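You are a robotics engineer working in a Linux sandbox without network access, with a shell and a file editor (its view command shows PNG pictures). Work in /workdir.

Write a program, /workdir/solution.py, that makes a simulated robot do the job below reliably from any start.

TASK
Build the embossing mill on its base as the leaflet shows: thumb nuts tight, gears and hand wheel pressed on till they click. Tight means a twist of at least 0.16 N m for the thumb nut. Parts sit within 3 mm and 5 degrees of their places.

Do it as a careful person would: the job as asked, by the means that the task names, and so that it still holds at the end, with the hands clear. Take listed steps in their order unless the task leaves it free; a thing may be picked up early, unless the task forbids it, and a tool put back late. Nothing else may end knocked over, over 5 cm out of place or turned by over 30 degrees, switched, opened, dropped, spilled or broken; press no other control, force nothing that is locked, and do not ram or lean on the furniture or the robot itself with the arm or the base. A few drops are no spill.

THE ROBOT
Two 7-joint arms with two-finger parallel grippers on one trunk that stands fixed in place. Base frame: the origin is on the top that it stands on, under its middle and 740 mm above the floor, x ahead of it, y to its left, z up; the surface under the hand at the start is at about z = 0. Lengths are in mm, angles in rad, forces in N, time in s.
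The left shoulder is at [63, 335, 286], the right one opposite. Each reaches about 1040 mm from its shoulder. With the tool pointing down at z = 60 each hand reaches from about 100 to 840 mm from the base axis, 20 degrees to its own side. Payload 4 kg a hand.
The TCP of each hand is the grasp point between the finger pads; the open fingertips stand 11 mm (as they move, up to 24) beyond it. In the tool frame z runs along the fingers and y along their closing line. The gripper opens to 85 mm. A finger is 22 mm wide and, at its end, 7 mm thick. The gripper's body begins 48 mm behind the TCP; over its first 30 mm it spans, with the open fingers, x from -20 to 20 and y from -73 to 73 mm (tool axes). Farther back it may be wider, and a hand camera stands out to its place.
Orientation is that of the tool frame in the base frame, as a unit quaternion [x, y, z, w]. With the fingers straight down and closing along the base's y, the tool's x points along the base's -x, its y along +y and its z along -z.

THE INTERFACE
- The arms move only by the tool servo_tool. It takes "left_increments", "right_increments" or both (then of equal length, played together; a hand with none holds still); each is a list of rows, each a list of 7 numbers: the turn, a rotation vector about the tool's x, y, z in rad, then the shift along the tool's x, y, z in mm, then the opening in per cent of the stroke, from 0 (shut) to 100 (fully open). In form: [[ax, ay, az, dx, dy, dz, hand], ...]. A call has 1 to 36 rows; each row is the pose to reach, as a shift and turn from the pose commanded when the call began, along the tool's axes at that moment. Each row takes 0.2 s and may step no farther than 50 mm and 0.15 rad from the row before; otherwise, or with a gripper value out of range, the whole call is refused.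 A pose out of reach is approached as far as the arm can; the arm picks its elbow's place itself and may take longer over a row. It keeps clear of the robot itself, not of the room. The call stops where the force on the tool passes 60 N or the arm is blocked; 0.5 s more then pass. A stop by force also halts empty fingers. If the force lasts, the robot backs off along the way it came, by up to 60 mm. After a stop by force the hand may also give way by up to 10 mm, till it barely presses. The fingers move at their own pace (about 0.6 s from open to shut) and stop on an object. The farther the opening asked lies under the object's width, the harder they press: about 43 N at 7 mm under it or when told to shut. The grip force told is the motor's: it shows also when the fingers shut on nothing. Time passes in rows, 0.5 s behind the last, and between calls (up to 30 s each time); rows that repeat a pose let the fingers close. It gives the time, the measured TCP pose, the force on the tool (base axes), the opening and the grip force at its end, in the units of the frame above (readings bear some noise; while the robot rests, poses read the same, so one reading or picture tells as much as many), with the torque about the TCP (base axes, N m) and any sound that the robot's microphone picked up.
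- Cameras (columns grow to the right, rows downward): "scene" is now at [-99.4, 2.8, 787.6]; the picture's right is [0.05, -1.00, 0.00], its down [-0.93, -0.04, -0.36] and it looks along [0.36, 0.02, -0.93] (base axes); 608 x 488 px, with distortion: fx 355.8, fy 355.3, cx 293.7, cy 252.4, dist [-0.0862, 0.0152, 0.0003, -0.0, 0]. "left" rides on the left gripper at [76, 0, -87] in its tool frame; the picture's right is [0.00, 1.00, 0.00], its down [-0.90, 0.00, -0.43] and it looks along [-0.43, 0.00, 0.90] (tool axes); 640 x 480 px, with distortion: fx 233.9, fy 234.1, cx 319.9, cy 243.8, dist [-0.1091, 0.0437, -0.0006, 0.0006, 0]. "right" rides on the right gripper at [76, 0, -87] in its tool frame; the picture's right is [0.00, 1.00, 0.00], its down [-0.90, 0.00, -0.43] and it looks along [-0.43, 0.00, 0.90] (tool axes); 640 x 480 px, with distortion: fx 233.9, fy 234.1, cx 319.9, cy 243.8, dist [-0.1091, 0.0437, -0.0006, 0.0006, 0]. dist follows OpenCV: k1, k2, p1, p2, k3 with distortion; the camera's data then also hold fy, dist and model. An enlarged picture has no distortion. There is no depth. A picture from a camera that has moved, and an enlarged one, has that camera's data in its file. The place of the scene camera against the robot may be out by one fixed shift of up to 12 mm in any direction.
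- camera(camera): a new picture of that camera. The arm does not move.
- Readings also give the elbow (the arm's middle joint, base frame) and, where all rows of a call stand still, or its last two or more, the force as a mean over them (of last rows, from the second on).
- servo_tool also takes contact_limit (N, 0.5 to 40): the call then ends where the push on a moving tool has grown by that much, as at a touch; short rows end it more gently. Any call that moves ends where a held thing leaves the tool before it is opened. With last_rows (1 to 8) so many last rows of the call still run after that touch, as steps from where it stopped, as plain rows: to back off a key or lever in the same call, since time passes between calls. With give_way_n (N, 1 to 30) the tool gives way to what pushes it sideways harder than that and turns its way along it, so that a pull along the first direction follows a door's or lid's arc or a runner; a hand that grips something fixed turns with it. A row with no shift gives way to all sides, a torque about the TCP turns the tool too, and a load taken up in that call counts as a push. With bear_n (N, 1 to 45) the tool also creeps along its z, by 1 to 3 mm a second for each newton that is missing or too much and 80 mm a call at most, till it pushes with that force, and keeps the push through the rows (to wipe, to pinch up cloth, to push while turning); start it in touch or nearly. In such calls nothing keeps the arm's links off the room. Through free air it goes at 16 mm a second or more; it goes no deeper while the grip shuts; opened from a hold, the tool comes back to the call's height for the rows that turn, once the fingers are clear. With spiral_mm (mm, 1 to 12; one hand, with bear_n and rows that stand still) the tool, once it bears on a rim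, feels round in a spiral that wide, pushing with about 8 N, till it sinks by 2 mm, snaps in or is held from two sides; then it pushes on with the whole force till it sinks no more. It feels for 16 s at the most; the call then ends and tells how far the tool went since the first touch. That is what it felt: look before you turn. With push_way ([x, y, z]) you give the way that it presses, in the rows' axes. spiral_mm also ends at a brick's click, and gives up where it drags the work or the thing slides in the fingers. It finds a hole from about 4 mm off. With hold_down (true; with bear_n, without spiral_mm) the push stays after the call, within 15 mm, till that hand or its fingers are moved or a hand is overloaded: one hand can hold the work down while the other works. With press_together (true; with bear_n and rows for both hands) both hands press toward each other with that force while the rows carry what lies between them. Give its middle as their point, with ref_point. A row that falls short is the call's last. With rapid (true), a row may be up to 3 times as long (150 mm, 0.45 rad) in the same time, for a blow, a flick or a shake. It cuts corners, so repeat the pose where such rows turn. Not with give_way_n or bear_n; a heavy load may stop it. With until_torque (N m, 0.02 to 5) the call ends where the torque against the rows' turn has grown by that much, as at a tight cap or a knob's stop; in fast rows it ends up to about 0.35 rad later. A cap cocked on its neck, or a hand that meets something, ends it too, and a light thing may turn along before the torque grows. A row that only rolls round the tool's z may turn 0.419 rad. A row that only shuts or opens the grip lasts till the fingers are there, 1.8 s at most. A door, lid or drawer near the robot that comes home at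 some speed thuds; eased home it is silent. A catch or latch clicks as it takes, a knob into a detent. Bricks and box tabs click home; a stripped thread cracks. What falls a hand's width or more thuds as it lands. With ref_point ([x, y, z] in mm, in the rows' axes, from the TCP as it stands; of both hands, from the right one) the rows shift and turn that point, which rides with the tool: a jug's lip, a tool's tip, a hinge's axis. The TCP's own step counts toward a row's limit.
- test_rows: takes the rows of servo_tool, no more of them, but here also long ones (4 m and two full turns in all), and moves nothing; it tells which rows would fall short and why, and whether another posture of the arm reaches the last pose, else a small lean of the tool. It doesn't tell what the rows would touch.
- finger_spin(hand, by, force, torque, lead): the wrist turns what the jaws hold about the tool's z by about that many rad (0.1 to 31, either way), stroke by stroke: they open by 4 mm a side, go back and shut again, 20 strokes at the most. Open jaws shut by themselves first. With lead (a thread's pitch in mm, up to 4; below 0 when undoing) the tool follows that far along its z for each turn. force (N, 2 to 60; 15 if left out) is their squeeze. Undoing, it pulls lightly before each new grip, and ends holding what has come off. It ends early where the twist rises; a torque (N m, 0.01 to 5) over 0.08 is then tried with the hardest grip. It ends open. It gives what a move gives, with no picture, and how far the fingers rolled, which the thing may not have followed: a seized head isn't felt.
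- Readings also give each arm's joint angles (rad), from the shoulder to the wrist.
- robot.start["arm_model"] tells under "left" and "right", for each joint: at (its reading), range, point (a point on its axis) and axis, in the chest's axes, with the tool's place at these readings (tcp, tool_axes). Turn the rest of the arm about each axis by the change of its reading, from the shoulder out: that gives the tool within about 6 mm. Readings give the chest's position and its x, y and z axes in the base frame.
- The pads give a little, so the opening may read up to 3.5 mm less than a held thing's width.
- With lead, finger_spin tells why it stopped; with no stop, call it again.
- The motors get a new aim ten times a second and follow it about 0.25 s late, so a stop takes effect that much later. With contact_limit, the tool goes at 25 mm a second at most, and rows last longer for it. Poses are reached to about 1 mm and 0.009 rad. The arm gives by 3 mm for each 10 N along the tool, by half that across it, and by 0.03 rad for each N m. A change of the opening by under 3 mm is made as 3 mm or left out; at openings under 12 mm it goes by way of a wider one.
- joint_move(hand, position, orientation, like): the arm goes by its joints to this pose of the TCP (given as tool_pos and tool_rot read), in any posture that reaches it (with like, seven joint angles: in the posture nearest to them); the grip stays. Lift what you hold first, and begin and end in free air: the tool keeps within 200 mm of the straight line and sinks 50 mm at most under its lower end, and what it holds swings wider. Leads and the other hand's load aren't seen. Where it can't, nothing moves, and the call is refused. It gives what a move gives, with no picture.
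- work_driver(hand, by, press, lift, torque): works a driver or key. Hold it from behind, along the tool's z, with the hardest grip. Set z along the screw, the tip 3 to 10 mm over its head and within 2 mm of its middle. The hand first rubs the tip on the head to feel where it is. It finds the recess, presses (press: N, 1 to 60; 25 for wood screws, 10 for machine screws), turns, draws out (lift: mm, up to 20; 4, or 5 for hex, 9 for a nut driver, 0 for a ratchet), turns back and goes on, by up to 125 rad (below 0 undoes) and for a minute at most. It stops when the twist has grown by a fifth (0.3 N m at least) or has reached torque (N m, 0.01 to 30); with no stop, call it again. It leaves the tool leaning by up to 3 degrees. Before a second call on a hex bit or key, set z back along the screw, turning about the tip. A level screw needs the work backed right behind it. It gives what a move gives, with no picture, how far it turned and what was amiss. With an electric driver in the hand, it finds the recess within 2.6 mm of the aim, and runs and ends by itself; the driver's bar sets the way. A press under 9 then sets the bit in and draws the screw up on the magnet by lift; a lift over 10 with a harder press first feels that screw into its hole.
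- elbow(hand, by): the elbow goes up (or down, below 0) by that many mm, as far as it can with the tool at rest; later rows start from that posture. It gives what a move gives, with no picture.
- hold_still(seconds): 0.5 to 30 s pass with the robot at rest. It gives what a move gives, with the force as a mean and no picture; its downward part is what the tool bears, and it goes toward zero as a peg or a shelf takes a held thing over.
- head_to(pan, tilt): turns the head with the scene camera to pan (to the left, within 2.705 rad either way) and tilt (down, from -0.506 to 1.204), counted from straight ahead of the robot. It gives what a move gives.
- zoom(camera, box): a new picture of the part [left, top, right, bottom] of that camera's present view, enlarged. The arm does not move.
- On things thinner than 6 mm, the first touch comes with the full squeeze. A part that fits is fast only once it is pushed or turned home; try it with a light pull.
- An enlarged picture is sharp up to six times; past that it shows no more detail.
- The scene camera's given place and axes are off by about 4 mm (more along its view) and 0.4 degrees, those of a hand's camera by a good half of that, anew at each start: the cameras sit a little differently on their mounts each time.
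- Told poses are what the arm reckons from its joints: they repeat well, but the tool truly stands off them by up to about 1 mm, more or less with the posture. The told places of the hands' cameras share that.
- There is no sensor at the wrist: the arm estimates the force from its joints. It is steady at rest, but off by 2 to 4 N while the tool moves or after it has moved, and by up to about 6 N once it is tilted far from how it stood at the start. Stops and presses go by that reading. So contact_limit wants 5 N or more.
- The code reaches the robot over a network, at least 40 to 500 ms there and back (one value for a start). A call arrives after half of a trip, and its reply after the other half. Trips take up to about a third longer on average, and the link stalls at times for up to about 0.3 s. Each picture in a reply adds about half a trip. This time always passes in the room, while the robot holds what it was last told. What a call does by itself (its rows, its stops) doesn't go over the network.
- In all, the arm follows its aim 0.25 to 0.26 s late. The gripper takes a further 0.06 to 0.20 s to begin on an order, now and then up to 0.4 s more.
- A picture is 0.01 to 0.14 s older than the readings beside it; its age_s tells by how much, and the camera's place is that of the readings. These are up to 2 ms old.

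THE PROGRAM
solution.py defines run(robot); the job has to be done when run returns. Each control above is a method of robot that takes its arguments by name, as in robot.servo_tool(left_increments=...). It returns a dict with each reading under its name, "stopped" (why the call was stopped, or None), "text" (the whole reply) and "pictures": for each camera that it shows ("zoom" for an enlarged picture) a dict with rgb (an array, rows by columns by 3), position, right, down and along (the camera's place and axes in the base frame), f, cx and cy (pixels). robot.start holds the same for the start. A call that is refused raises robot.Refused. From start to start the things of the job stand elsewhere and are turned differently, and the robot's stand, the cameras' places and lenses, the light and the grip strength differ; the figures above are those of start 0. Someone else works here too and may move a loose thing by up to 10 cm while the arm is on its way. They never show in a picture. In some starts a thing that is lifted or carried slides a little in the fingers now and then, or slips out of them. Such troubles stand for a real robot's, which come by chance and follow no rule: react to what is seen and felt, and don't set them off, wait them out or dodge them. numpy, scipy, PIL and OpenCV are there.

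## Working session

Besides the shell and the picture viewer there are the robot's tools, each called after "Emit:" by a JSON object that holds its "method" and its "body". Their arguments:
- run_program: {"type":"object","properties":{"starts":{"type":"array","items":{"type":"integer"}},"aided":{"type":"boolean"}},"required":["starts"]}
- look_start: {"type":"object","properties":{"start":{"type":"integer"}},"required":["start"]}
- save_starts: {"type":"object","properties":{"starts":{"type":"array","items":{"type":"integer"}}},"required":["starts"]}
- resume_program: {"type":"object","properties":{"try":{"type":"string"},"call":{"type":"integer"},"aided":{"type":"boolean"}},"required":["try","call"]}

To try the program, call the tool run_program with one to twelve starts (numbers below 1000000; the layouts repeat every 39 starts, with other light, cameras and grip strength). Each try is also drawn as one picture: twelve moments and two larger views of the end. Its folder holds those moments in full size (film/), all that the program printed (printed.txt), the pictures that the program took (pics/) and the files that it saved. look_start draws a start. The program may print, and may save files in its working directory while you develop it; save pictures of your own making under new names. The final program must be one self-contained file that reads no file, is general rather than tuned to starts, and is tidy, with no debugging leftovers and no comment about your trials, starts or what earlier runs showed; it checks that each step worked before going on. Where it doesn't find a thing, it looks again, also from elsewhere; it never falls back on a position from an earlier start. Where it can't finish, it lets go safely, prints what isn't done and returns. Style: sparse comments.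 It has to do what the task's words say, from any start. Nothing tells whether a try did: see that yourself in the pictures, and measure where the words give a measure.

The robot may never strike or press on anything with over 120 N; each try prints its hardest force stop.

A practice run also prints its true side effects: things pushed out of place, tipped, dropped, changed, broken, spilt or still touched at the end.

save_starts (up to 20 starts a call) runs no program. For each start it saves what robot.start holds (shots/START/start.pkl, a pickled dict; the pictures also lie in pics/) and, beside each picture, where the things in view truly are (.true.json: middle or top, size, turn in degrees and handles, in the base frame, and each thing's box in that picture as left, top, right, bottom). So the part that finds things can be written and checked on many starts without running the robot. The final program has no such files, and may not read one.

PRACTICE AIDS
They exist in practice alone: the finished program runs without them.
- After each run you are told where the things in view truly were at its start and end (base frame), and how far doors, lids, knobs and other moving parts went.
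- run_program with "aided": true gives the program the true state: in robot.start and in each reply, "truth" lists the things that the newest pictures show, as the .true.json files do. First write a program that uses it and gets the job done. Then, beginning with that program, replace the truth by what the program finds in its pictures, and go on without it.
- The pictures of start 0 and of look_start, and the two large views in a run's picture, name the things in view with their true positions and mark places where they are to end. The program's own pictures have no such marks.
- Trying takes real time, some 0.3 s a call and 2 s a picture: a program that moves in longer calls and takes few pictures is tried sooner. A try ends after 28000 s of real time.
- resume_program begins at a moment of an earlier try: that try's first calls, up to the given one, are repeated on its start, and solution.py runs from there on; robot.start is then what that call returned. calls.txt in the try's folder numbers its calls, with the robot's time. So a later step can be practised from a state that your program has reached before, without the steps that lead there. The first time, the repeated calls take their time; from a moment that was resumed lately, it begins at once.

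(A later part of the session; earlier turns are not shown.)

```bash
cd /workdir; dev/l 039_start160 668 1065 220 | cut -c1-220 | head -330
```

```text
668 offset ('thumb nut', 0.27, ([-0.05, 0.98, 1.33, -0.11, -0.12, -0. ])) (1.5s)
668 RESULT False
668 CKPT p17 call 668
668 ===== 18 yellow gear
668 choose ('yellow gear', 'right', 2.95, 'grasp', ([ 0. , -0. , 24.09, -23.49, -178.46, -0. ]), 'tilt', 0, 'open', 56.4, 'rel', 0.0, ([ 0., -83., 94.])) (1.1s)
669 sv right 1 {'cl': 40} [270.4, -60.2, 190.2] gap 56.4 F [-3.4, 0.4, 1.2]  
670 sv right 5 {} [256.7, -48.1, 189.6] gap 56.4 F [-1.3, -1.4, 0.2]  
671 sv right 5 {} [241.5, -37.4, 190.5] gap 56.4 F [-0.6, -0.9, 0.9]  
672 sv right 6 {} [224.8, -22.8, 192.2] gap 56.4 F [-1.4, -0.3, 1.1]  
673 sv right 6 {} [205.9, -9.7, 195.0] gap 56.4 F [-1.3, -0.4, 1.8]  
674 sv right 6 {} [188.8, 1.4, 154.8] gap 56.4 F [-1.6, -0.4, 1.2]  
675 sv right 3 {} [189.2, 1.3, 109.5] gap 56.4 F [-1.9, 0.1, -0.5]  
676 update 3 [('yellow gear', 186.8, 5.2, 6.5, 18, 'r0t0', 1.56)]
676 choose ('yellow gear', 'right', 1.5, 'grasp', ([ 2.91, -0.78, 24.08, -23.49, -178.43, -0.01]), 'tilt', 0, 'open', 56.4, 'rel', 0.0, ([ 0., -83., 94.])) (1.0s)
677 sv right 3 {} [190.4, 5.6, 40.3] gap 56.4 F [-1.1, -2.2, 1.0]  
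678 sv right 1 {'cl': 9} [190.1, 5.6, 24.8] gap 56.4 F [-2.0, -0.9, 0.4]  
679 sv right 1 {'cl': 40} [190.0, 5.7, 24.7] gap 38.0 F [-2.0, -0.9, 0.7]  
680 sight_load 0.93 moved [0.37 0.8 0. ] [ 0.05 -0.22 -0.66] at [ 3.48 0.77 18.08]
681 sv right 6 {} [124.3, 54.8, 215.8] gap 38.0 F [-1.2, 0.0, 0.4]  
682 sv right 7 {} [109.9, 2.1, 250.3] gap 38.0 F [-2.0, 0.3, 1.0]  
683 sv right 8 {} [89.2, -58.9, 278.2] gap 38.0 F [-1.7, 0.7, 0.2]  
684 sv right 7 {} [58.1, -87.3, 308.8] gap 38.0 F [-0.7, -0.7, 0.3]  
685 sv right 6 {} [33.1, -89.5, 340.6] gap 38.0 F [0.1, 1.7, 1.5]  
686 sv right 6 {} [19.5, -73.5, 374.5] gap 38.0 F [-0.8, 0.2, 0.3]  
687 sv right 5 {} [21.5, -50.8, 401.5] gap 38.0 F [-1.1, 0.8, 0.3]  
688 sv right 13 {} [195.2, -45.9, 312.4] gap 38.0 F [-1.2, -0.4, 1.1]  
689 sv right 4 {} [225.1, -59.2, 289.4] gap 52.0 F [0.5, -0.8, 1.4]  HEARD thud
689 PRINT DROP 56/68 [-84. -51. 290.]
690 sv right 1 {'cl': 40} [225.0, -59.1, 289.4] gap 29.9 F [0.5, -0.7, 1.4]  
690 PRINT the yellow gear left the fingers; trying again
691 sv right 1 {'cl': 40} [225.0, -59.1, 289.3] gap 56.7 F [0.5, -0.8, 1.3]  
692 sv right 2 {'cl': 20} [224.8, -59.7, 359.5] gap 56.7 F [-1.7, 0.1, 1.6]  
693 sv right 1 {'cl': 40} [224.9, -59.7, 359.4] gap 84.8 F [-1.7, 0.2, 1.5]  
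694 sv right 9 {} [147.5, -73.4, 309.8] gap 84.8 F [-1.1, -0.2, 1.2]  
695 sv right 9 {} [117.3, -106.0, 264.2] gap 84.8 F [0.3, 0.4, 1.6]  
696 sv right 9 {} [132.7, -126.2, 230.8] gap 84.8 F [-0.9, 0.8, 0.3]  
697 sv right 8 {} [166.2, -117.0, 218.1] gap 84.8 F [-1.6, -0.7, 1.7]  
698 sv right 8 {} [202.1, -75.4, 225.8] gap 84.8 F [-0.8, -2.4, 0.6]  
699 sv right 6 {} [215.1, -44.1, 238.6] gap 84.8 F [-3.2, -1.1, 0.8]  
700 update 2 [('blue gear', 280.8, -136.6, 6.0, 6, 'r0t0', 1.57)]
702 sv right 3 {} [260.1, -44.8, 238.5] gap 84.8 F [-1.2, -0.4, 1.0]  
704 sv right 4 {} [191.7, -4.7, 238.5] gap 84.8 F [-2.1, -1.4, 1.1]  
706 sv right 4 {} [193.5, -83.3, 238.2] gap 84.8 F [-2.3, 1.1, 1.2]  
707 trace yellow gear 4 [] (3s)
707 PRINT SEARCH
708 sv right 7 {} [418.4, -67.0, 432.0] gap 84.8 F [-2.5, -0.1, 0.6]  
709 sv right 7 {} [533.6, -218.1, 663.3] gap 84.8 F [-3.2, -0.3, 0.2]  
710 sv right 6 {} [523.8, -328.2, 794.4] gap 84.8 F [-1.8, -0.7, 1.3]  
716 update 2 [('blue gear', 284.3, -140.3, 6.0, 23, 'r0t0', 1.62), ('hand wheel', 42.2, -230.0, 20.0, -101, 'r0t0', 1.56)]
717 sv right 7 {} [483.3, -139.0, 576.8] gap 84.8 F [-0.7, -1.8, 0.5]  
718 sv right 6 {} [339.3, -48.0, 394.3] gap 84.8 F [-3.0, -1.1, 0.7]  
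719 sv right 4 {} [225.3, -61.6, 280.3] gap 84.8 F [-2.5, -1.9, 0.9]  
720 sv right 3 {} [202.6, -74.0, 253.8] gap 84.8 F [-1.5, -1.0, 1.7]  
721 update 2 [('blue gear', 280.4, -137.0, 6.0, 6, 'r0t0', 1.69)]
723 sv right 3 {} [247.9, -74.2, 254.0] gap 84.8 F [-2.3, -1.8, 0.2]  
725 sv right 4 {} [179.5, -34.9, 253.6] gap 84.8 F [-2.3, -2.3, 0.2]  
727 sv right 3 {} [225.2, -35.2, 253.8] gap 84.8 F [-2.4, -0.7, -0.1]  
728 trace yellow gear 4 [] (6s)
729 sv right 7 {} [187.3, -91.8, 233.1] gap 84.8 F [-2.3, -1.1, -0.6]  
730 sv right 3 {} [173.4, -95.9, 234.2] gap 84.8 F [-2.0, -0.8, 0.0]  
731 update 2 [('hand wheel', 38.1, -224.7, 20.1, -100, 'r0t0', 1.57), ('blue gear', 280.7, -136.7, 6.0, 6, 'r0t0', 1.54)]
733 sv right 3 {} [218.1, -96.2, 233.4] gap 84.8 F [-2.5, 0.4, 0.4]  
735 sv right 4 {} [151.7, -56.9, 234.8] gap 84.8 F [-0.5, -0.9, -0.1]  
737 sv right 4 {} [150.0, -134.9, 233.7] gap 84.8 F [-0.9, -0.1, 0.5]  
738 trace yellow gear 4 [] (1s)
739 sv right 6 {} [200.4, -183.0, 235.2] gap 84.8 F [-1.5, 1.0, 0.0]  
740 sv right 7 {} [232.5, -252.1, 235.9] gap 84.8 F [-2.6, 0.9, 1.1]  
741 sv right 7 {} [235.6, -322.0, 237.2] gap 84.8 F [-1.3, -0.2, 0.6]  
742 sv right 6 {} [217.0, -376.2, 236.9] gap 84.8 F [-1.4, -0.8, -0.3]  
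743 sv right 5 {} [190.1, -411.5, 235.9] gap 84.8 F [-1.3, 0.0, 1.3]  
744 sv right 4 {} [163.7, -433.3, 235.7] gap 84.8 F [0.3, 0.4, 1.9]  
745 sv right 5 {} [142.2, -442.6, 234.6] gap 84.8 F [-1.7, 0.4, 2.4]  
746 update 2 []
748 sv right 3 {} [187.4, -442.8, 234.6] gap 84.8 F [-0.9, -0.4, 0.9]  
750 sv right 7 {} [294.9, -331.3, 244.9] gap 84.8 F [-1.5, -0.5, 0.1]  
751 sv right 7 {} [285.5, -133.4, 246.5] gap 84.8 F [-0.3, 0.0, 0.9]  
752 sv right 10 {} [68.3, 42.3, 234.0] gap 84.8 F [-1.2, -1.8, 1.3]  
753 update 2 []
755 sv right 3 {} [112.5, 43.6, 234.2] gap 84.8 F [-0.5, -1.1, 0.9]  
757 sv right 4 {} [45.8, 81.6, 233.4] gap 84.8 F [-1.0, -0.2, 1.4]  
759 sv right 3 {} [91.6, 80.3, 234.1] gap 84.8 F [-2.3, 0.4, 1.1]  
760 trace yellow gear 4 [] (2s)
761 sv right 8 {} [385.8, 67.4, 401.1] gap 84.8 F [-1.5, -0.7, 0.4]  
762 sv right 7 {} [540.7, -106.0, 592.7] gap 84.8 F [-2.5, -1.1, 1.1]  
763 sv right 9 {} [525.6, -329.6, 794.0] gap 84.8 F [-2.6, -1.0, 2.0]  
764 sv left 1 {'cl': 40} [524.4, 329.0, 796.0] gap 85.3 F [0.2, 1.1, 1.0]  
765 sv left 7 {} [452.1, 493.5, 554.6] gap 85.3 F [1.3, -1.1, 0.9]  
766 sv left 6 {} [287.3, 536.2, 363.4] gap 85.3 F [2.3, 1.4, 1.2]  
767 sv left 7 {} [137.6, 456.6, 233.1] gap 85.3 F [2.2, 1.5, 1.0]  
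768 update 2 []
770 sv left 3 {} [181.6, 457.9, 233.1] gap 85.3 F [0.0, -0.1, 1.2]  
772 sv left 4 {} [115.0, 494.8, 232.9] gap 85.3 F [1.4, -0.6, 1.0]  
774 sv left 3 {} [160.8, 495.9, 233.0] gap 85.3 F [0.5, 0.9, 1.4]  
775 trace yellow gear 4 [] (1s)
776 sv left 11 {} [467.6, 217.3, 272.8] gap 85.3 F [1.4, 1.0, 1.0]  
777 sv left 8 {} [376.8, -101.3, 242.6] gap 85.3 F [0.7, 1.1, 1.8]  
778 sv left 4 {} [316.7, -164.5, 232.5] gap 85.3 F [0.8, 1.5, 1.2]  
779 update 2 [('blue gear', 281.7, -140.7, 6.0, 6, 'r0t0', 1.66)]
781 sv left 3 {} [362.0, -163.8, 232.3] gap 85.3 F [0.6, 1.0, 2.6]  
783 sv left 4 {} [294.2, -126.2, 232.7] gap 85.3 F [1.9, 0.6, 1.3]  
785 sv left 4 {} [294.2, -203.2, 232.0] gap 85.3 F [0.4, 2.0, 1.3]  
786 trace yellow gear 4 [(294.0, -44.5, 146.7, 'r1t90', 1.18)] (2s)
786 choose ('yellow gear', 'left', 5.08, 'grasp', ([ -0. , 19.52, 16.43, 83.97, -83.97, 58.44]), 'tilt', 21, 'open', 56.4, 'rel', 0.0, ([ 0., -83., 94.])) (18.6s)
787 sv left 1 {'cl': 40} [294.2, -203.3, 232.2] gap 56.4 F [0.6, 2.0, 1.1]  
788 sv left 8 {} [287.6, -143.8, 237.2] gap 56.4 F [1.6, -0.5, 0.3]  
789 sv left 8 {} [286.0, -78.4, 246.4] gap 56.4 F [1.4, 0.4, 0.9]  
790 sv left 5 {} [286.8, -52.0, 250.9] gap 56.4 F [1.5, 0.8, 0.7]  
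791 update 3 [('blue gear', 281.2, -139.5, 6.2, 6, 'r0t0', 1.68), ('yellow gear', 294.0, -43.5, 146.6, -27, 'r1t90', 0.96)]
792 update 2 [('blue gear', 281.2, -139.6, 6.1, 6, 'r0t0', 1.67)]
793 sv left 1 {'cl': 40} [287.3, -52.0, 250.8] gap 85.3 F [0.9, 0.2, 1.1]  
794 sv left 6 {} [292.7, -45.9, 369.4] gap 85.3 F [0.9, -0.8, 1.7]  
795 update 2 [('blue gear', 280.7, -140.4, 6.1, 6, 'r0t0', 1.6)]
797 sv left 3 {} [338.0, -46.2, 368.9] gap 85.3 F [1.2, 1.8, 1.3]  
799 sv left 4 {} [270.0, -6.4, 368.9] gap 85.3 F [0.8, 0.2, 1.7]  
801 sv left 4 {} [270.3, -85.7, 369.4] gap 85.3 F [1.0, 1.4, 2.2]  
802 trace yellow gear 4 [(293.6, -44.1, 145.5, 'r1t90', 1.25)] (3s)
802 choose ('yellow gear', 'left', 3.58, 'grasp', ([ 5.06, 18.87, 16.39, 70.62, -92.04, 49.24]), 'tilt', 22, 'open', 56.4, 'rel', 0.0, ([ 0., -83., 94.])) (17.4s)
803 sv left 1 {'cl': 40} [270.4, -85.5, 369.5] gap 56.4 F [1.1, 1.4, 2.1]  
804 sv left 6 {} [286.0, -51.9, 250.2] gap 56.4 F [0.8, 0.4, 2.0]  
805 update 3 [('blue gear', 281.1, -139.4, 6.2, 6, 'r0t0', 1.7), ('yellow gear', 293.9, -43.0, 145.8, -26, 'r1t90', 0.96)]
806 update 2 [('blue gear', 281.2, -139.5, 6.1, 6, 'r0t0', 1.64)]
807 sv left 1 {'cl': 40} [286.1, -51.9, 250.3] gap 85.3 F [0.9, 0.3, 2.0]  
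808 sv left 12 {} [292.5, -44.0, 368.1] gap 85.3 F [1.5, 1.0, 0.2]  
809 update 2 [('blue gear', 281.1, -139.8, 6.1, 6, 'r0t0', 1.62)]
811 sv left 3 {} [337.5, -44.2, 367.2] gap 85.3 F [0.5, 1.6, 1.6]  
813 sv left 4 {} [270.2, -5.1, 368.2] gap 85.3 F [1.0, 1.4, 2.5]  
815 sv left 4 {} [269.7, -83.2, 368.0] gap 85.3 F [0.8, 1.8, 2.7]  
816 trace yellow gear 4 [(293.2, -43.5, 148.8, 'r1t90', 1.45)] (3s)
816 choose ('yellow gear', 'left', 3.41, 'grasp', ([-13.86, 13.86, 16.18, 119.62, -49.55, 84.34]), 'tilt', 27, 'open', 56.4, 'rel', 0.0, ([ 0., -83., 94.])) (9.5s)
817 sv left 1 {'cl': 40} [269.7, -83.0, 368.1] gap 56.4 F [0.7, 1.8, 2.8]  
818 sv left 8 {} [273.5, -64.8, 259.4] gap 56.4 F [0.7, 0.3, 2.0]  
819 sv left 4 {} [282.6, -50.2, 251.6] gap 56.4 F [0.7, 0.4, 0.0]  
820 update 2 [('blue gear', 281.1, -139.2, 6.2, 6, 'r0t0', 1.75)]
821 update 2 [('blue gear', 281.1, -139.3, 6.1, 6, 'r0t0', 1.68)]
822 sv left 1 {'cl': 40} [282.5, -50.2, 251.6] gap 85.3 F [0.8, 0.5, 0.1]  
823 sv left 8 {} [291.9, -29.8, 309.1] gap 85.3 F [1.5, 0.3, 0.6]  
824 sv left 7 {} [293.8, -44.9, 371.4] gap 85.3 F [0.6, 2.1, 0.4]  
825 update 2 [('blue gear', 281.4, -141.7, 6.0, 6, 'r0t0', 1.62)]
827 sv left 3 {} [339.2, -44.5, 371.1] gap 85.3 F [0.7, 2.6, 1.5]  
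829 sv left 4 {} [271.1, -6.0, 371.1] gap 85.3 F [2.1, 1.7, 1.3]  
831 sv left 4 {} [271.4, -84.1, 371.6] gap 85.3 F [1.6, 1.3, 1.4]  
832 trace yellow gear 4 [(294.2, -45.3, 146.4, 'r1t90', 1.46)] (2s)
832 choose ('yellow gear', 'left', 3.54, 'grasp', ([-17.18, 9.92, 15.58, 120.68, -32.34, 101.3 ]), 'tilt', 13, 'open', 56.4, 'rel', 0.0, ([ 0., -83., 94.])) (7.0s)
833 sv left 1 {'cl': 40} [271.4, -84.0, 371.7] gap 56.4 F [1.8, 1.4, 1.5]  
834 sv left 8 {} [284.6, -60.4, 283.2] gap 56.4 F [0.8, 0.6, 2.2]  
835 sv left 6 {} [295.6, -36.0, 251.3] gap 56.4 F [0.8, 0.1, 1.9]  
836 sv left 2 {} [295.9, -35.4, 200.7] gap 56.4 F [0.6, 1.5, 2.0]  
837 sv left 1 {'cl': 9} [295.9, -35.2, 166.4] gap 56.4 F [1.0, 0.8, 3.0]  
838 sv left 1 {'cl': 40} [295.9, -35.1, 166.5] gap 38.0 F [0.9, 1.0, 3.2]  
839 sight_load 0.87 moved [ 1.69 0.57 -1.07] [-4.7 0.04 0.72] at [-4.33 0.63 20.02]
840 sv left 9 {} [304.9, -74.1, 200.5] gap 38.0 F [1.6, 2.0, 1.8]  
841 sv left 12 {} [304.5, -116.0, 199.6] gap 38.0 F [1.3, 1.8, 1.3]  
842 sv left 5 {} [302.9, -118.8, 112.8] gap 38.0 F [1.7, 0.6, 0.7]  
843 sight_load 0.91 moved [ 0.98 0.25 -0.34] [-0.08 -0.27 -0.01] at [-3.35 0.88 19.68]
844 sight_seat (([-0.91, 0.31, 0.74, -0.01, -0.05, -0.02]), 'part', ([ 0.42, -0.18, 30.58, 0.03, -0.21, 0.09])) (2.2s)
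845 sv left 3 {} [302.8, -105.3, 112.7] gap 38.0 F [1.9, 0.4, 1.7]  
846 sv left 6 {'cl': 8} [302.1, -87.2, 112.2] gap 38.0 F [0.9, 0.4, 1.8]  
846 advance (True, (0, 5, 4, 8), 'part', ([-0.4 , -0.6 , -1. , 0.14, 0.27, -0.03])) (15.1s)
847 sv left 1 {'cl': 40} [302.2, -87.2, 112.4] gap 44.7 F [1.7, 0.3, 1.8]  
848 sv left 2 {} [302.1, -118.8, 112.9] gap 44.7 F [1.6, 2.4, 2.1]  
849 sv left 1 {} [302.7, -111.9, 116.3] gap 44.7 F [1.7, 0.2, 1.4]  
850 sv left 1 {'cl': 40} [302.8, -112.0, 116.4] gap 16.1 F [1.6, 0.1, 1.3]  
851 sv left 2 {'cl': 7} [302.2, -104.0, 116.6] gap 16.1 F [1.2, -0.1, 1.5]  
852 sv left 3 {'bear_n': 24, 'push_way': ([-0.99, 0. , 0.17])} [300.8, -97.4, 117.8] gap 16.1 F [1.9, -18.2, -1.3]  
852 pressed 6.61 moment [-0.55 0.28 -0.16]
853 sv left 3 {'bear_n': 35, 'push_way': ([-0.99, 0.01, 0.14])} [300.8, -96.7, 118.6] gap 16.1 F [1.3, -25.5, -1.1]  
853 pressed 0.7 moment [-0.79 0.37 -0.13]
854 sv left 3 {'bear_n': 45, 'push_way': ([-0.99, 0.01, 0.11])} [301.7, -95.6, 119.3] gap 16.1 F [-1.3, -26.7, -1.8]  
854 pressed 1.09 moment [-0.8 0.47 0.07]
855 sv left 8 {'cl': 10} [301.7, -96.0, 119.4] gap 16.1 F [1.7, -1.6, 0.1]  STOP stopped in row 8 (left hand): the arm was blocked (hand on something outside) 
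856 sv left 2 {'cl': 20} [302.0, -111.4, 119.0] gap 16.1 F [1.2, 2.7, 1.4]  
856 push ('felt', -4.1) (107.8s)
857 sv left 7 {} [301.6, -112.1, 115.7] gap 16.1 F [2.6, 1.8, 2.4]  
858 sv left 2 {'cl': 7} [302.6, -104.5, 115.9] gap 16.1 F [1.5, 0.7, 1.2]  
859 sv left 3 {'bear_n': 24, 'push_way': ([-0.99, 0. , 0.17])} [301.3, -97.7, 117.9] gap 16.1 F [3.6, -17.6, -2.6]  
859 pressed 6.8 moment [-0.44 0.4 -0.07]
860 sv left 3 {'bear_n': 35, 'push_way': ([-0.99, 0.01, 0.14])} [301.7, -96.5, 118.4] gap 16.1 F [3.3, -25.3, -1.8]  
860 pressed 1.2 moment [-0.71 0.44 -0.07]
861 sv left 3 {'bear_n': 45, 'push_way': ([-0.99, 0. , 0.11])} [301.9, -96.2, 119.0] gap 16.1 F [0.3, -0.5, 0.8]  STOP stopped in row 3 (left hand): the arm was blocked (hand on something outside) 
861 pressed 0.3 moment [-0.18 0.36 -0.01]
862 sv left 8 {'cl': 10} [301.8, -96.1, 119.2] gap 16.1 F [1.4, -5.9, 0.0]  
863 sv left 2 {'cl': 20} [302.6, -108.8, 118.7] gap 16.1 F [0.4, 2.5, 2.8]  
863 push ('felt', -4.0) (118.4s)
863 PRINT the left hand has no room; trying another way
863 PRINT the left hand has no room; trying another way
863 RESULT False
863 CKPT p18 call 863
863 ===== 19 blue gear
863 choose ('blue gear', 'right', 5.14, 'grasp', ([ 0.9 , -3.35, 25.66, -137.65, 105.62, 12.04]), 'tilt', 10, 'open', 56.4, 'rel', 0.0, ([ 0., -83., 54.])) (3.2s)
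864 sv left 11 {} [546.1, 30.1, 449.6] gap 16.1 F [0.4, 0.4, 1.0]  
865 sv left 8 {} [570.7, 251.1, 704.8] gap 16.1 F [0.2, 0.7, 0.8]  
866 sv left 5 {} [523.8, 327.8, 793.8] gap 16.1 F [0.6, -0.7, 0.2]  
867 sv right 1 {'cl': 40} [525.5, -329.1, 793.9] gap 56.7 F [-1.7, -1.3, 2.3]  
868 sv right 7 {} [585.2, -221.8, 527.6] gap 56.7 F [-3.5, -2.5, 1.2]  
869 sv right 7 {} [476.0, -130.0, 268.7] gap 56.7 F [-1.3, 0.9, 0.4]  
870 sv right 8 {} [283.6, -146.2, 111.1] gap 56.7 F [-2.2, 0.7, 0.7]  
871 update 2 [('blue gear', 281.7, -137.0, 6.2, 6, 'r0t0', 1.66)]
871 choose ('blue gear', 'right', 3.14, 'grasp', ([ 0.89, -3.34, 25.65, -137.66, 105.63, 12.01]), 'tilt', 10, 'open', 56.4, 'rel', 0.0, ([ 0., -83., 54.])) (0.9s)
872 sv right 3 {} [282.6, -139.8, 42.2] gap 56.7 F [-0.3, -0.9, 0.9]  
873 sv right 1 {'cl': 9} [282.9, -140.3, 25.7] gap 56.7 F [-1.5, 0.3, 1.5]  
874 sv right 1 {'cl': 40} [283.1, -140.1, 26.1] gap 39.3 F [-1.3, 0.2, 2.5]  
875 sight_load 0.94 moved [ 0.22 0.38 -0.42] [ 0.12 -0.37 -0.11] at [ 0.19 0.5 19.54]
876 sv right 8 {} [219.2, -177.8, 93.2] gap 39.3 F [0.0, 0.4, 0.9]  
877 sv right 7 {} [172.9, -166.0, 106.8] gap 39.3 F [-0.7, 0.0, 0.2]  
878 sv right 5 {} [186.3, -140.5, 125.9] gap 39.3 F [-1.0, -2.5, 0.7]  
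879 sv right 3 {} [214.2, -132.9, 133.2] gap 39.3 F [-0.1, -1.6, 1.0]  
880 sv right 2 {} [239.0, -130.5, 132.2] gap 39.3 F [-2.6, 0.1, 2.3]  
881 sv right 2 {} [268.9, -136.6, 129.0] gap 39.3 F [-2.5, 0.2, 1.1]  
882 sv right 2 {} [299.1, -147.9, 120.3] gap 39.3 F [-1.9, -1.5, 0.5]  
883 sv right 4 {} [299.7, -147.7, 57.1] gap 39.3 F [-1.7, -0.6, 0.9]  
884 sight_load 0.93 moved [ 0.78 -0.5 0.4 ] [ 0.05 0.2 -0.21] at [ 0.97 -0. 19.94]
885 sight_seat (([-0.51, 0.28, 0.63, -0.03, -0.11, -0.02]), 'part', ([ 0.18, 0.22, 46.32, 0.13, 0.09, 0.2 ])) (2.3s)
886 sv right 3 {} [299.8, -137.1, 57.0] gap 39.3 F [-2.2, -2.0, 1.3]  
887 sv right 10 {'cl': 8} [299.9, -126.3, 56.7] gap 39.3 F [-2.0, -1.5, 1.7]  STOP stopped in row 6 (right hand): CONTACT
888 sv right 3 {'bear_n': 9, 'push_way': ([ 0.17, -0. , 0.99]), 'spiral_mm': 3} [298.4, -97.3, 55.3] gap 39.3 F [-2.3, -3.1, 1.5]  STOP stopped in row 3 (right hand): it sank and bears again, or is held from two sides 
888 pressed 29.01 moment [-0.05 -0.05 -0.45]
888 advance (True, (0, 5, 4, 8), 'part', ([-0.88, -1.62, -4.07, -0.21, 0.07, -0.14])) (91.2s)
889 sv right 1 {'cl': 40} [298.4, -97.3, 55.2] gap 46.0 F [-2.2, -1.6, 1.4]  
890 sv right 3 {} [298.9, -149.5, 55.6] gap 46.0 F [-1.2, -0.6, 1.0]  
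891 sv right 1 {} [298.6, -140.7, 48.3] gap 46.0 F [-1.4, -1.7, 1.9]  
892 sv right 1 {'cl': 40} [298.7, -140.9, 48.0] gap 16.1 F [-1.3, -1.8, 2.0]  
893 sv right 6 {'cl': 7} [299.0, -114.5, 48.1] gap 16.1 F [-1.6, -2.0, 1.0]  
894 sv right 3 {'bear_n': 24, 'push_way': ([ 0.17, -0. , 0.98])} [300.0, -108.1, 47.8] gap 16.4 F [-3.1, -19.1, 3.3]  
894 pressed 6.4 moment [ 0.13 -0.17 -0.22]
895 sv right 3 {'bear_n': 35, 'push_way': ([ 0.17, -0.01, 0.98])} [300.0, -106.9, 48.4] gap 16.4 F [-3.1, -34.6, 5.9]  HEARD snap
895 pressed 1.2 moment [ 0.36 -0.15 -0.18]
896 sv right 2 {'cl': 20} [298.9, -128.1, 48.5] gap 16.1 F [-1.3, -0.4, 0.8]  
897 sv right 2 {'cl': 20} [299.1, -141.3, 48.7] gap 16.1 F [-2.0, -0.7, 2.3]  
897 push ('felt', -6.0) (60.0s)
897 RESULT True
897 CKPT p19 call 897
897 ===== 20 hand wheel
897 choose ('hand wheel', 'right', 4.83, 'grasp', ([ -3.35, 1.94, 23.36, 35.16, 131.22, -14.56]), 'tilt', 45, 'open', 72, 'rel', 0.0, ([ 0., -95., 54.])) (2.4s)
898 sv right 1 {} [299.0, -140.6, 89.7] gap 16.1 F [-1.0, -1.4, 1.0]  
899 sv right 1 {'cl': 40} [299.3, -141.0, 89.8] gap 72.3 F [-0.3, -1.3, 0.9]  
900 sv right 2 {} [299.8, -140.2, 150.3] gap 72.3 F [-0.5, -1.3, -0.3]  
901 sv right 3 {} [256.0, -117.9, 157.7] gap 72.3 F [-0.9, -0.2, 1.9]  
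902 sv right 4 {} [199.8, -100.4, 164.4] gap 72.3 F [1.0, -0.5, 1.8]  
903 sv right 6 {} [118.5, -103.2, 168.4] gap 72.3 F [0.0, -0.2, 1.1]  
904 sv right 8 {} [48.3, -146.0, 164.9] gap 72.3 F [-1.0, 0.6, 2.0]  
905 sv right 10 {} [26.1, -205.4, 154.7] gap 72.3 F [-0.7, 2.2, 2.9]  
906 sv right 9 {} [40.6, -221.6, 108.9] gap 72.3 F [-0.6, 0.5, 1.7]  
907 update 1 [('hand wheel', 38.6, -224.5, 20.0, -99, 'r0t0', 1.56)]
907 choose ('hand wheel', 'right', 3.41, 'grasp', ([ -3.39, 1.96, 23.4 , 35.16, 131.21, -14.56]), 'tilt', 45, 'open', 72, 'rel', 0.0, ([ 0., -95., 54.])) (1.3s)
908 sv right 2 {} [41.1, -222.4, 44.5] gap 72.3 F [0.2, -0.5, 1.0]  
909 sv right 1 {'cl': 9} [41.5, -220.8, 23.2] gap 72.3 F [-0.9, -0.9, 1.2]  
910 sv right 1 {'cl': 40} [41.4, -221.0, 23.5] gap 55.1 F [-0.8, -0.7, 1.4]  
911 sight_load 0.85 moved [-0.66 -1.21 1.15] [0.68 0.26 1.01] at [-0.92 -1.29 6.22]
912 sv right 7 {} [152.7, -182.3, 106.1] gap 55.1 F [-0.4, 0.7, 0.6]  
913 sv right 4 {} [231.7, -168.5, 135.0] gap 69.2 F [-0.5, -0.5, 1.3]  
913 PRINT DROP 5/56 [ -70. -179. 129.]
914 sv right 1 {'cl': 40} [231.5, -168.5, 134.9] gap 45.2 F [-0.4, -0.5, 1.3]  
914 PRINT the hand wheel left the fingers; trying again
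915 sv right 1 {'cl': 40} [231.5, -168.5, 134.9] gap 72.0 F [-0.5, -0.4, 1.3]  
916 sv right 2 {'cl': 20} [230.9, -169.1, 205.1] gap 72.0 F [-0.9, 0.3, 1.0]  
917 sv right 1 {'cl': 40} [230.8, -169.0, 205.0] gap 85.3 F [-0.9, 0.0, 0.8]  
918 sv right 3 {} [226.1, -177.5, 236.4] gap 85.3 F [-1.7, -0.7, 0.7]  
919 sv right 4 {} [229.7, -169.9, 239.6] gap 85.3 F [-2.1, 0.3, 1.0]  
920 update 1 [('hand wheel', 199.1, -89.2, 11.4, -42, 'r2t151', 1.35)]
922 sv right 3 {} [275.2, -169.6, 239.1] gap 85.3 F [-1.2, 0.9, 2.4]  
924 sv right 4 {} [206.7, -131.1, 240.0] gap 85.3 F [-1.1, -1.2, 0.9]  
926 sv right 4 {} [207.9, -208.3, 239.3] gap 85.3 F [-2.2, 0.3, 1.0]  
927 trace hand wheel 4 [(199.8, -89.6, 13.5, 'r2t148', 1.41)] (8s)
927 choose ('hand wheel', 'left', 3.36, 'grasp', ([ 4.86, 2.81, 0.43, 7.32, -27.32, 29.4 ]), 'tilt', 16, 'open', 72, 'rel', 0.0, 'RELOCATE') (19.8s)
928 sv right 3 {} [301.3, -160.4, 273.3] gap 85.3 F [-0.8, -1.3, 1.5]  
929 sv right 4 {} [443.9, -157.8, 357.7] gap 85.3 F [-1.6, -0.9, 0.6]  
930 sv right 5 {} [546.6, -212.0, 528.9] gap 85.3 F [-0.6, -1.8, 0.9]  
931 sv right 5 {} [546.7, -292.0, 721.9] gap 85.3 F [-1.4, -1.6, 2.2]  
932 sv right 4 {} [525.7, -329.1, 795.0] gap 85.3 F [-1.2, -3.4, 2.7]  
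933 sv left 1 {'cl': 40} [523.8, 328.8, 794.3] gap 72.3 F [0.2, 0.5, 0.2]  
934 sv left 10 {} [539.3, 43.5, 483.7] gap 72.3 F [-0.2, 0.9, 1.2]  
935 sv left 8 {} [331.0, -99.6, 253.7] gap 72.3 F [1.4, 0.2, 1.0]  
936 sv left 7 {} [193.0, -87.5, 117.7] gap 72.3 F [1.0, 0.2, 2.1]  
937 update 1 [('hand wheel', 200.0, -93.2, 13.1, -41, 'r2t148', 1.4)]
937 choose ('hand wheel', 'left', 1.52, 'grasp', ([ 4.96, 2.86, 0.38, 7.42, -27.68, 29.38]), 'tilt', 16, 'open', 72, 'rel', 0.0, 'RELOCATE') (26.4s)
938 sv left 2 {} [194.0, -92.5, 77.7] gap 72.3 F [1.9, -0.1, 1.2]  
939 sv left 2 {'cl': 9} [193.1, -91.3, 32.3] gap 72.3 F [1.5, 1.0, 0.9]  
940 sv left 1 {'cl': 40} [193.4, -90.8, 32.2] gap 55.9 F [0.9, 1.4, 0.9]  
941 sight_load 0.68 moved [ 0.36 0.83 -0.02] [-2.19 0.44 -1.73] at [ 4.51 0.91 20.03]
942 sv left 11 {} [181.8, -263.3, 125.5] gap 55.9 F [-1.3, 1.1, 0.8]  
943 sv left 12 {} [542.2, -23.3, 216.9] gap 55.9 F [0.3, 0.9, 1.8]  
944 sv left 11 {} [623.7, -199.6, 277.7] gap 55.9 F [-2.6, 0.7, 0.8]  
945 sv left 5 {} [461.6, -284.4, 209.7] gap 55.9 F [-1.7, -0.6, 0.7]  
946 sv left 2 {} [392.5, -275.2, 168.6] gap 55.9 F [-1.2, 0.7, 0.9]  
947 sv left 2 {} [359.7, -262.7, 107.7] gap 55.9 F [-0.8, 0.8, 1.8]  
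948 sv left 3 {} [360.5, -261.2, 63.1] gap 55.9 F [-1.8, -0.2, 0.7]  
949 sight_load 0.68 moved [0.94 0.53 0.64] [-0.24 0.23 0.17] at [ 5.45 1.44 20.68]
950 sv left 1 {} [359.7, -260.8, 42.6] gap 55.9 F [-2.1, 1.2, 2.0]  
951 sv left 6 {'cl': 6} [359.8, -261.9, 34.5] gap 55.9 F [-2.1, 0.6, 7.0]  
952 sv left 1 {'cl': 40} [359.7, -261.8, 34.2] gap 62.9 F [-1.7, 0.6, 2.5]  
953 sv left 3 {} [359.8, -261.5, 101.6] gap 62.9 F [-1.5, -0.3, 0.0]  
953 choose ('hand wheel', 'right', 5.11, 'grasp', ([ 9.22, 2.47, 14.52, 14.42, -109.52, 10.05]), 'tilt', 20, 'open', 72, 'rel', 0.0, ([ 0., -95., 54.])) (13.1s)
954 sv left 7 {} [545.5, -267.3, 326.0] gap 62.9 F [-2.0, 1.0, 0.8]  
955 sv left 8 {} [656.0, -53.3, 568.7] gap 62.9 F [-2.9, -0.3, -0.2]  
956 sv left 9 {} [576.0, 264.3, 762.9] gap 62.9 F [-0.7, 1.1, 0.1]  
957 sv left 4 {} [524.1, 329.6, 795.3] gap 62.9 F [-0.1, 0.0, 0.0]  
958 sv right 1 {'cl': 40} [525.8, -329.0, 794.7] gap 72.0 F [-1.4, -3.2, 1.6]  
959 sv right 4 {} [562.7, -323.7, 627.9] gap 72.3 F [-1.3, -1.5, 0.9]  
960 sv right 3 {} [557.9, -316.8, 501.5] gap 72.0 F [-2.6, -2.0, 1.3]  
961 sv right 2 {} [533.5, -309.3, 420.0] gap 72.3 F [-1.8, -0.8, 1.5]  
962 sv right 2 {} [492.6, -302.0, 345.6] gap 72.0 F [-2.4, -0.1, 0.7]  
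963 sv right 2 {} [433.8, -289.9, 285.3] gap 72.3 F [-1.1, -0.1, 1.9]  
964 sv right 2 {} [371.2, -272.3, 249.3] gap 72.0 F [-2.0, -1.3, 1.2]  
965 sv right 2 {} [371.4, -272.3, 166.3] gap 72.0 F [-0.5, 0.2, 1.0]  
966 sv right 3 {} [370.7, -271.7, 124.3] gap 72.3 F [-0.9, -0.7, 0.6]  
967 update 1 [('hand wheel', 429.8, -193.3, 27.0, 135, 'r1t90', 1.46)]
967 choose ('hand wheel', 'right', 3.48, 'grasp', ([ -9.55, -0. , 14.49, -0. , 110.09, 0. ]), 'tilt', 20, 'open', 72, 'rel', 0.0, ([ 0., -95., 54.])) (3.4s)
968 sv right 2 {} [373.0, -265.3, 127.6] gap 72.0 F [-1.3, 1.0, 1.0]  
969 sv right 8 {} [434.0, -196.4, 121.0] gap 72.0 F [-1.2, 0.1, 0.0]  
970 update 1 [('hand wheel', 441.9, -205.3, 27.6, 132, 'r1t90', 1.38)]
970 choose ('hand wheel', 'right', 3.37, 'grasp', ([ -9.54, -0. , 14.46, 147.38, 0. , 103.34]), 'tilt', 20, 'open', 72, 'rel', 0.0, ([ 0., -95., 54.])) (3.5s)
971 sv right 4 {} [397.5, -236.8, 120.6] gap 72.0 F [-0.2, -0.1, 1.8]  
972 sv right 2 {} [417.4, -213.5, 138.3] gap 72.3 F [-1.8, 0.7, 0.7]  
973 sv right 4 {} [437.9, -201.2, 120.9] gap 72.0 F [-1.8, 0.4, 2.1]  
974 update 1 [('hand wheel', 429.1, -192.7, 26.3, 135, 'r1t90', 1.45)]
974 choose ('hand wheel', 'right', 3.48, 'grasp', ([ -9.55, -0. , 14.56, -0. , 110.43, -0. ]), 'tilt', 20, 'open', 72, 'rel', 0.0, ([ 0., -95., 54.])) (3.6s)
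975 sv right 8 {} [432.9, -196.9, 120.6] gap 72.3 F [-1.0, 0.3, -0.3]  
976 sv right 1 {} [432.2, -195.7, 80.3] gap 72.0 F [-2.2, -1.2, 0.7]  
977 sv right 1 {'cl': 9} [433.4, -196.9, 36.4] gap 72.0 F [-1.6, -0.5, 1.4]  
978 sv right 1 {'cl': 40} [433.8, -196.8, 36.9] gap 55.9 F [-1.1, -0.7, 2.5]  
979 sight_load 0.61 moved [-0.94 -0.01 0.21] [-0.38 0.48 -0.51] at [-9.31 -0.01 7.11]
980 sv right 9 {} [493.4, -12.9, 244.6] gap 55.9 F [-1.9, -1.4, 1.7]  
981 sv right 7 {} [526.5, -115.5, 442.7] gap 55.9 F [-2.5, -1.4, 2.0]  
982 sv right 7 {} [482.1, -211.1, 361.5] gap 55.9 F [-2.0, -0.8, 0.5]  
983 sv right 7 {} [328.2, -150.8, 169.0] gap 55.9 F [-1.0, -1.3, -0.4]  
984 sv right 5 {} [302.5, -137.7, 63.9] gap 55.9 F [0.2, 1.1, 2.0]  
985 sight_load 0.62 moved [ 2.38 -0.33 0.87] [-0. -0.11 -0.01] at [-6.93 -0.34 7.98]
986 sight_seat (([0.15, 0.05, 0.37, 0.01, 0.04, 0. ]), 'part', ([-0.69, 0.04, 34.24, -0.23, 0.01, -0.08])) (8.9s)
987 sv right 3 {} [303.8, -125.8, 63.6] gap 55.9 F [-2.3, 0.3, 1.0]  
988 sv right 6 {'cl': 8} [303.0, -119.0, 64.3] gap 55.9 F [-1.3, -1.2, -0.4]  STOP stopped in row 4 (right hand): CONTACT
```

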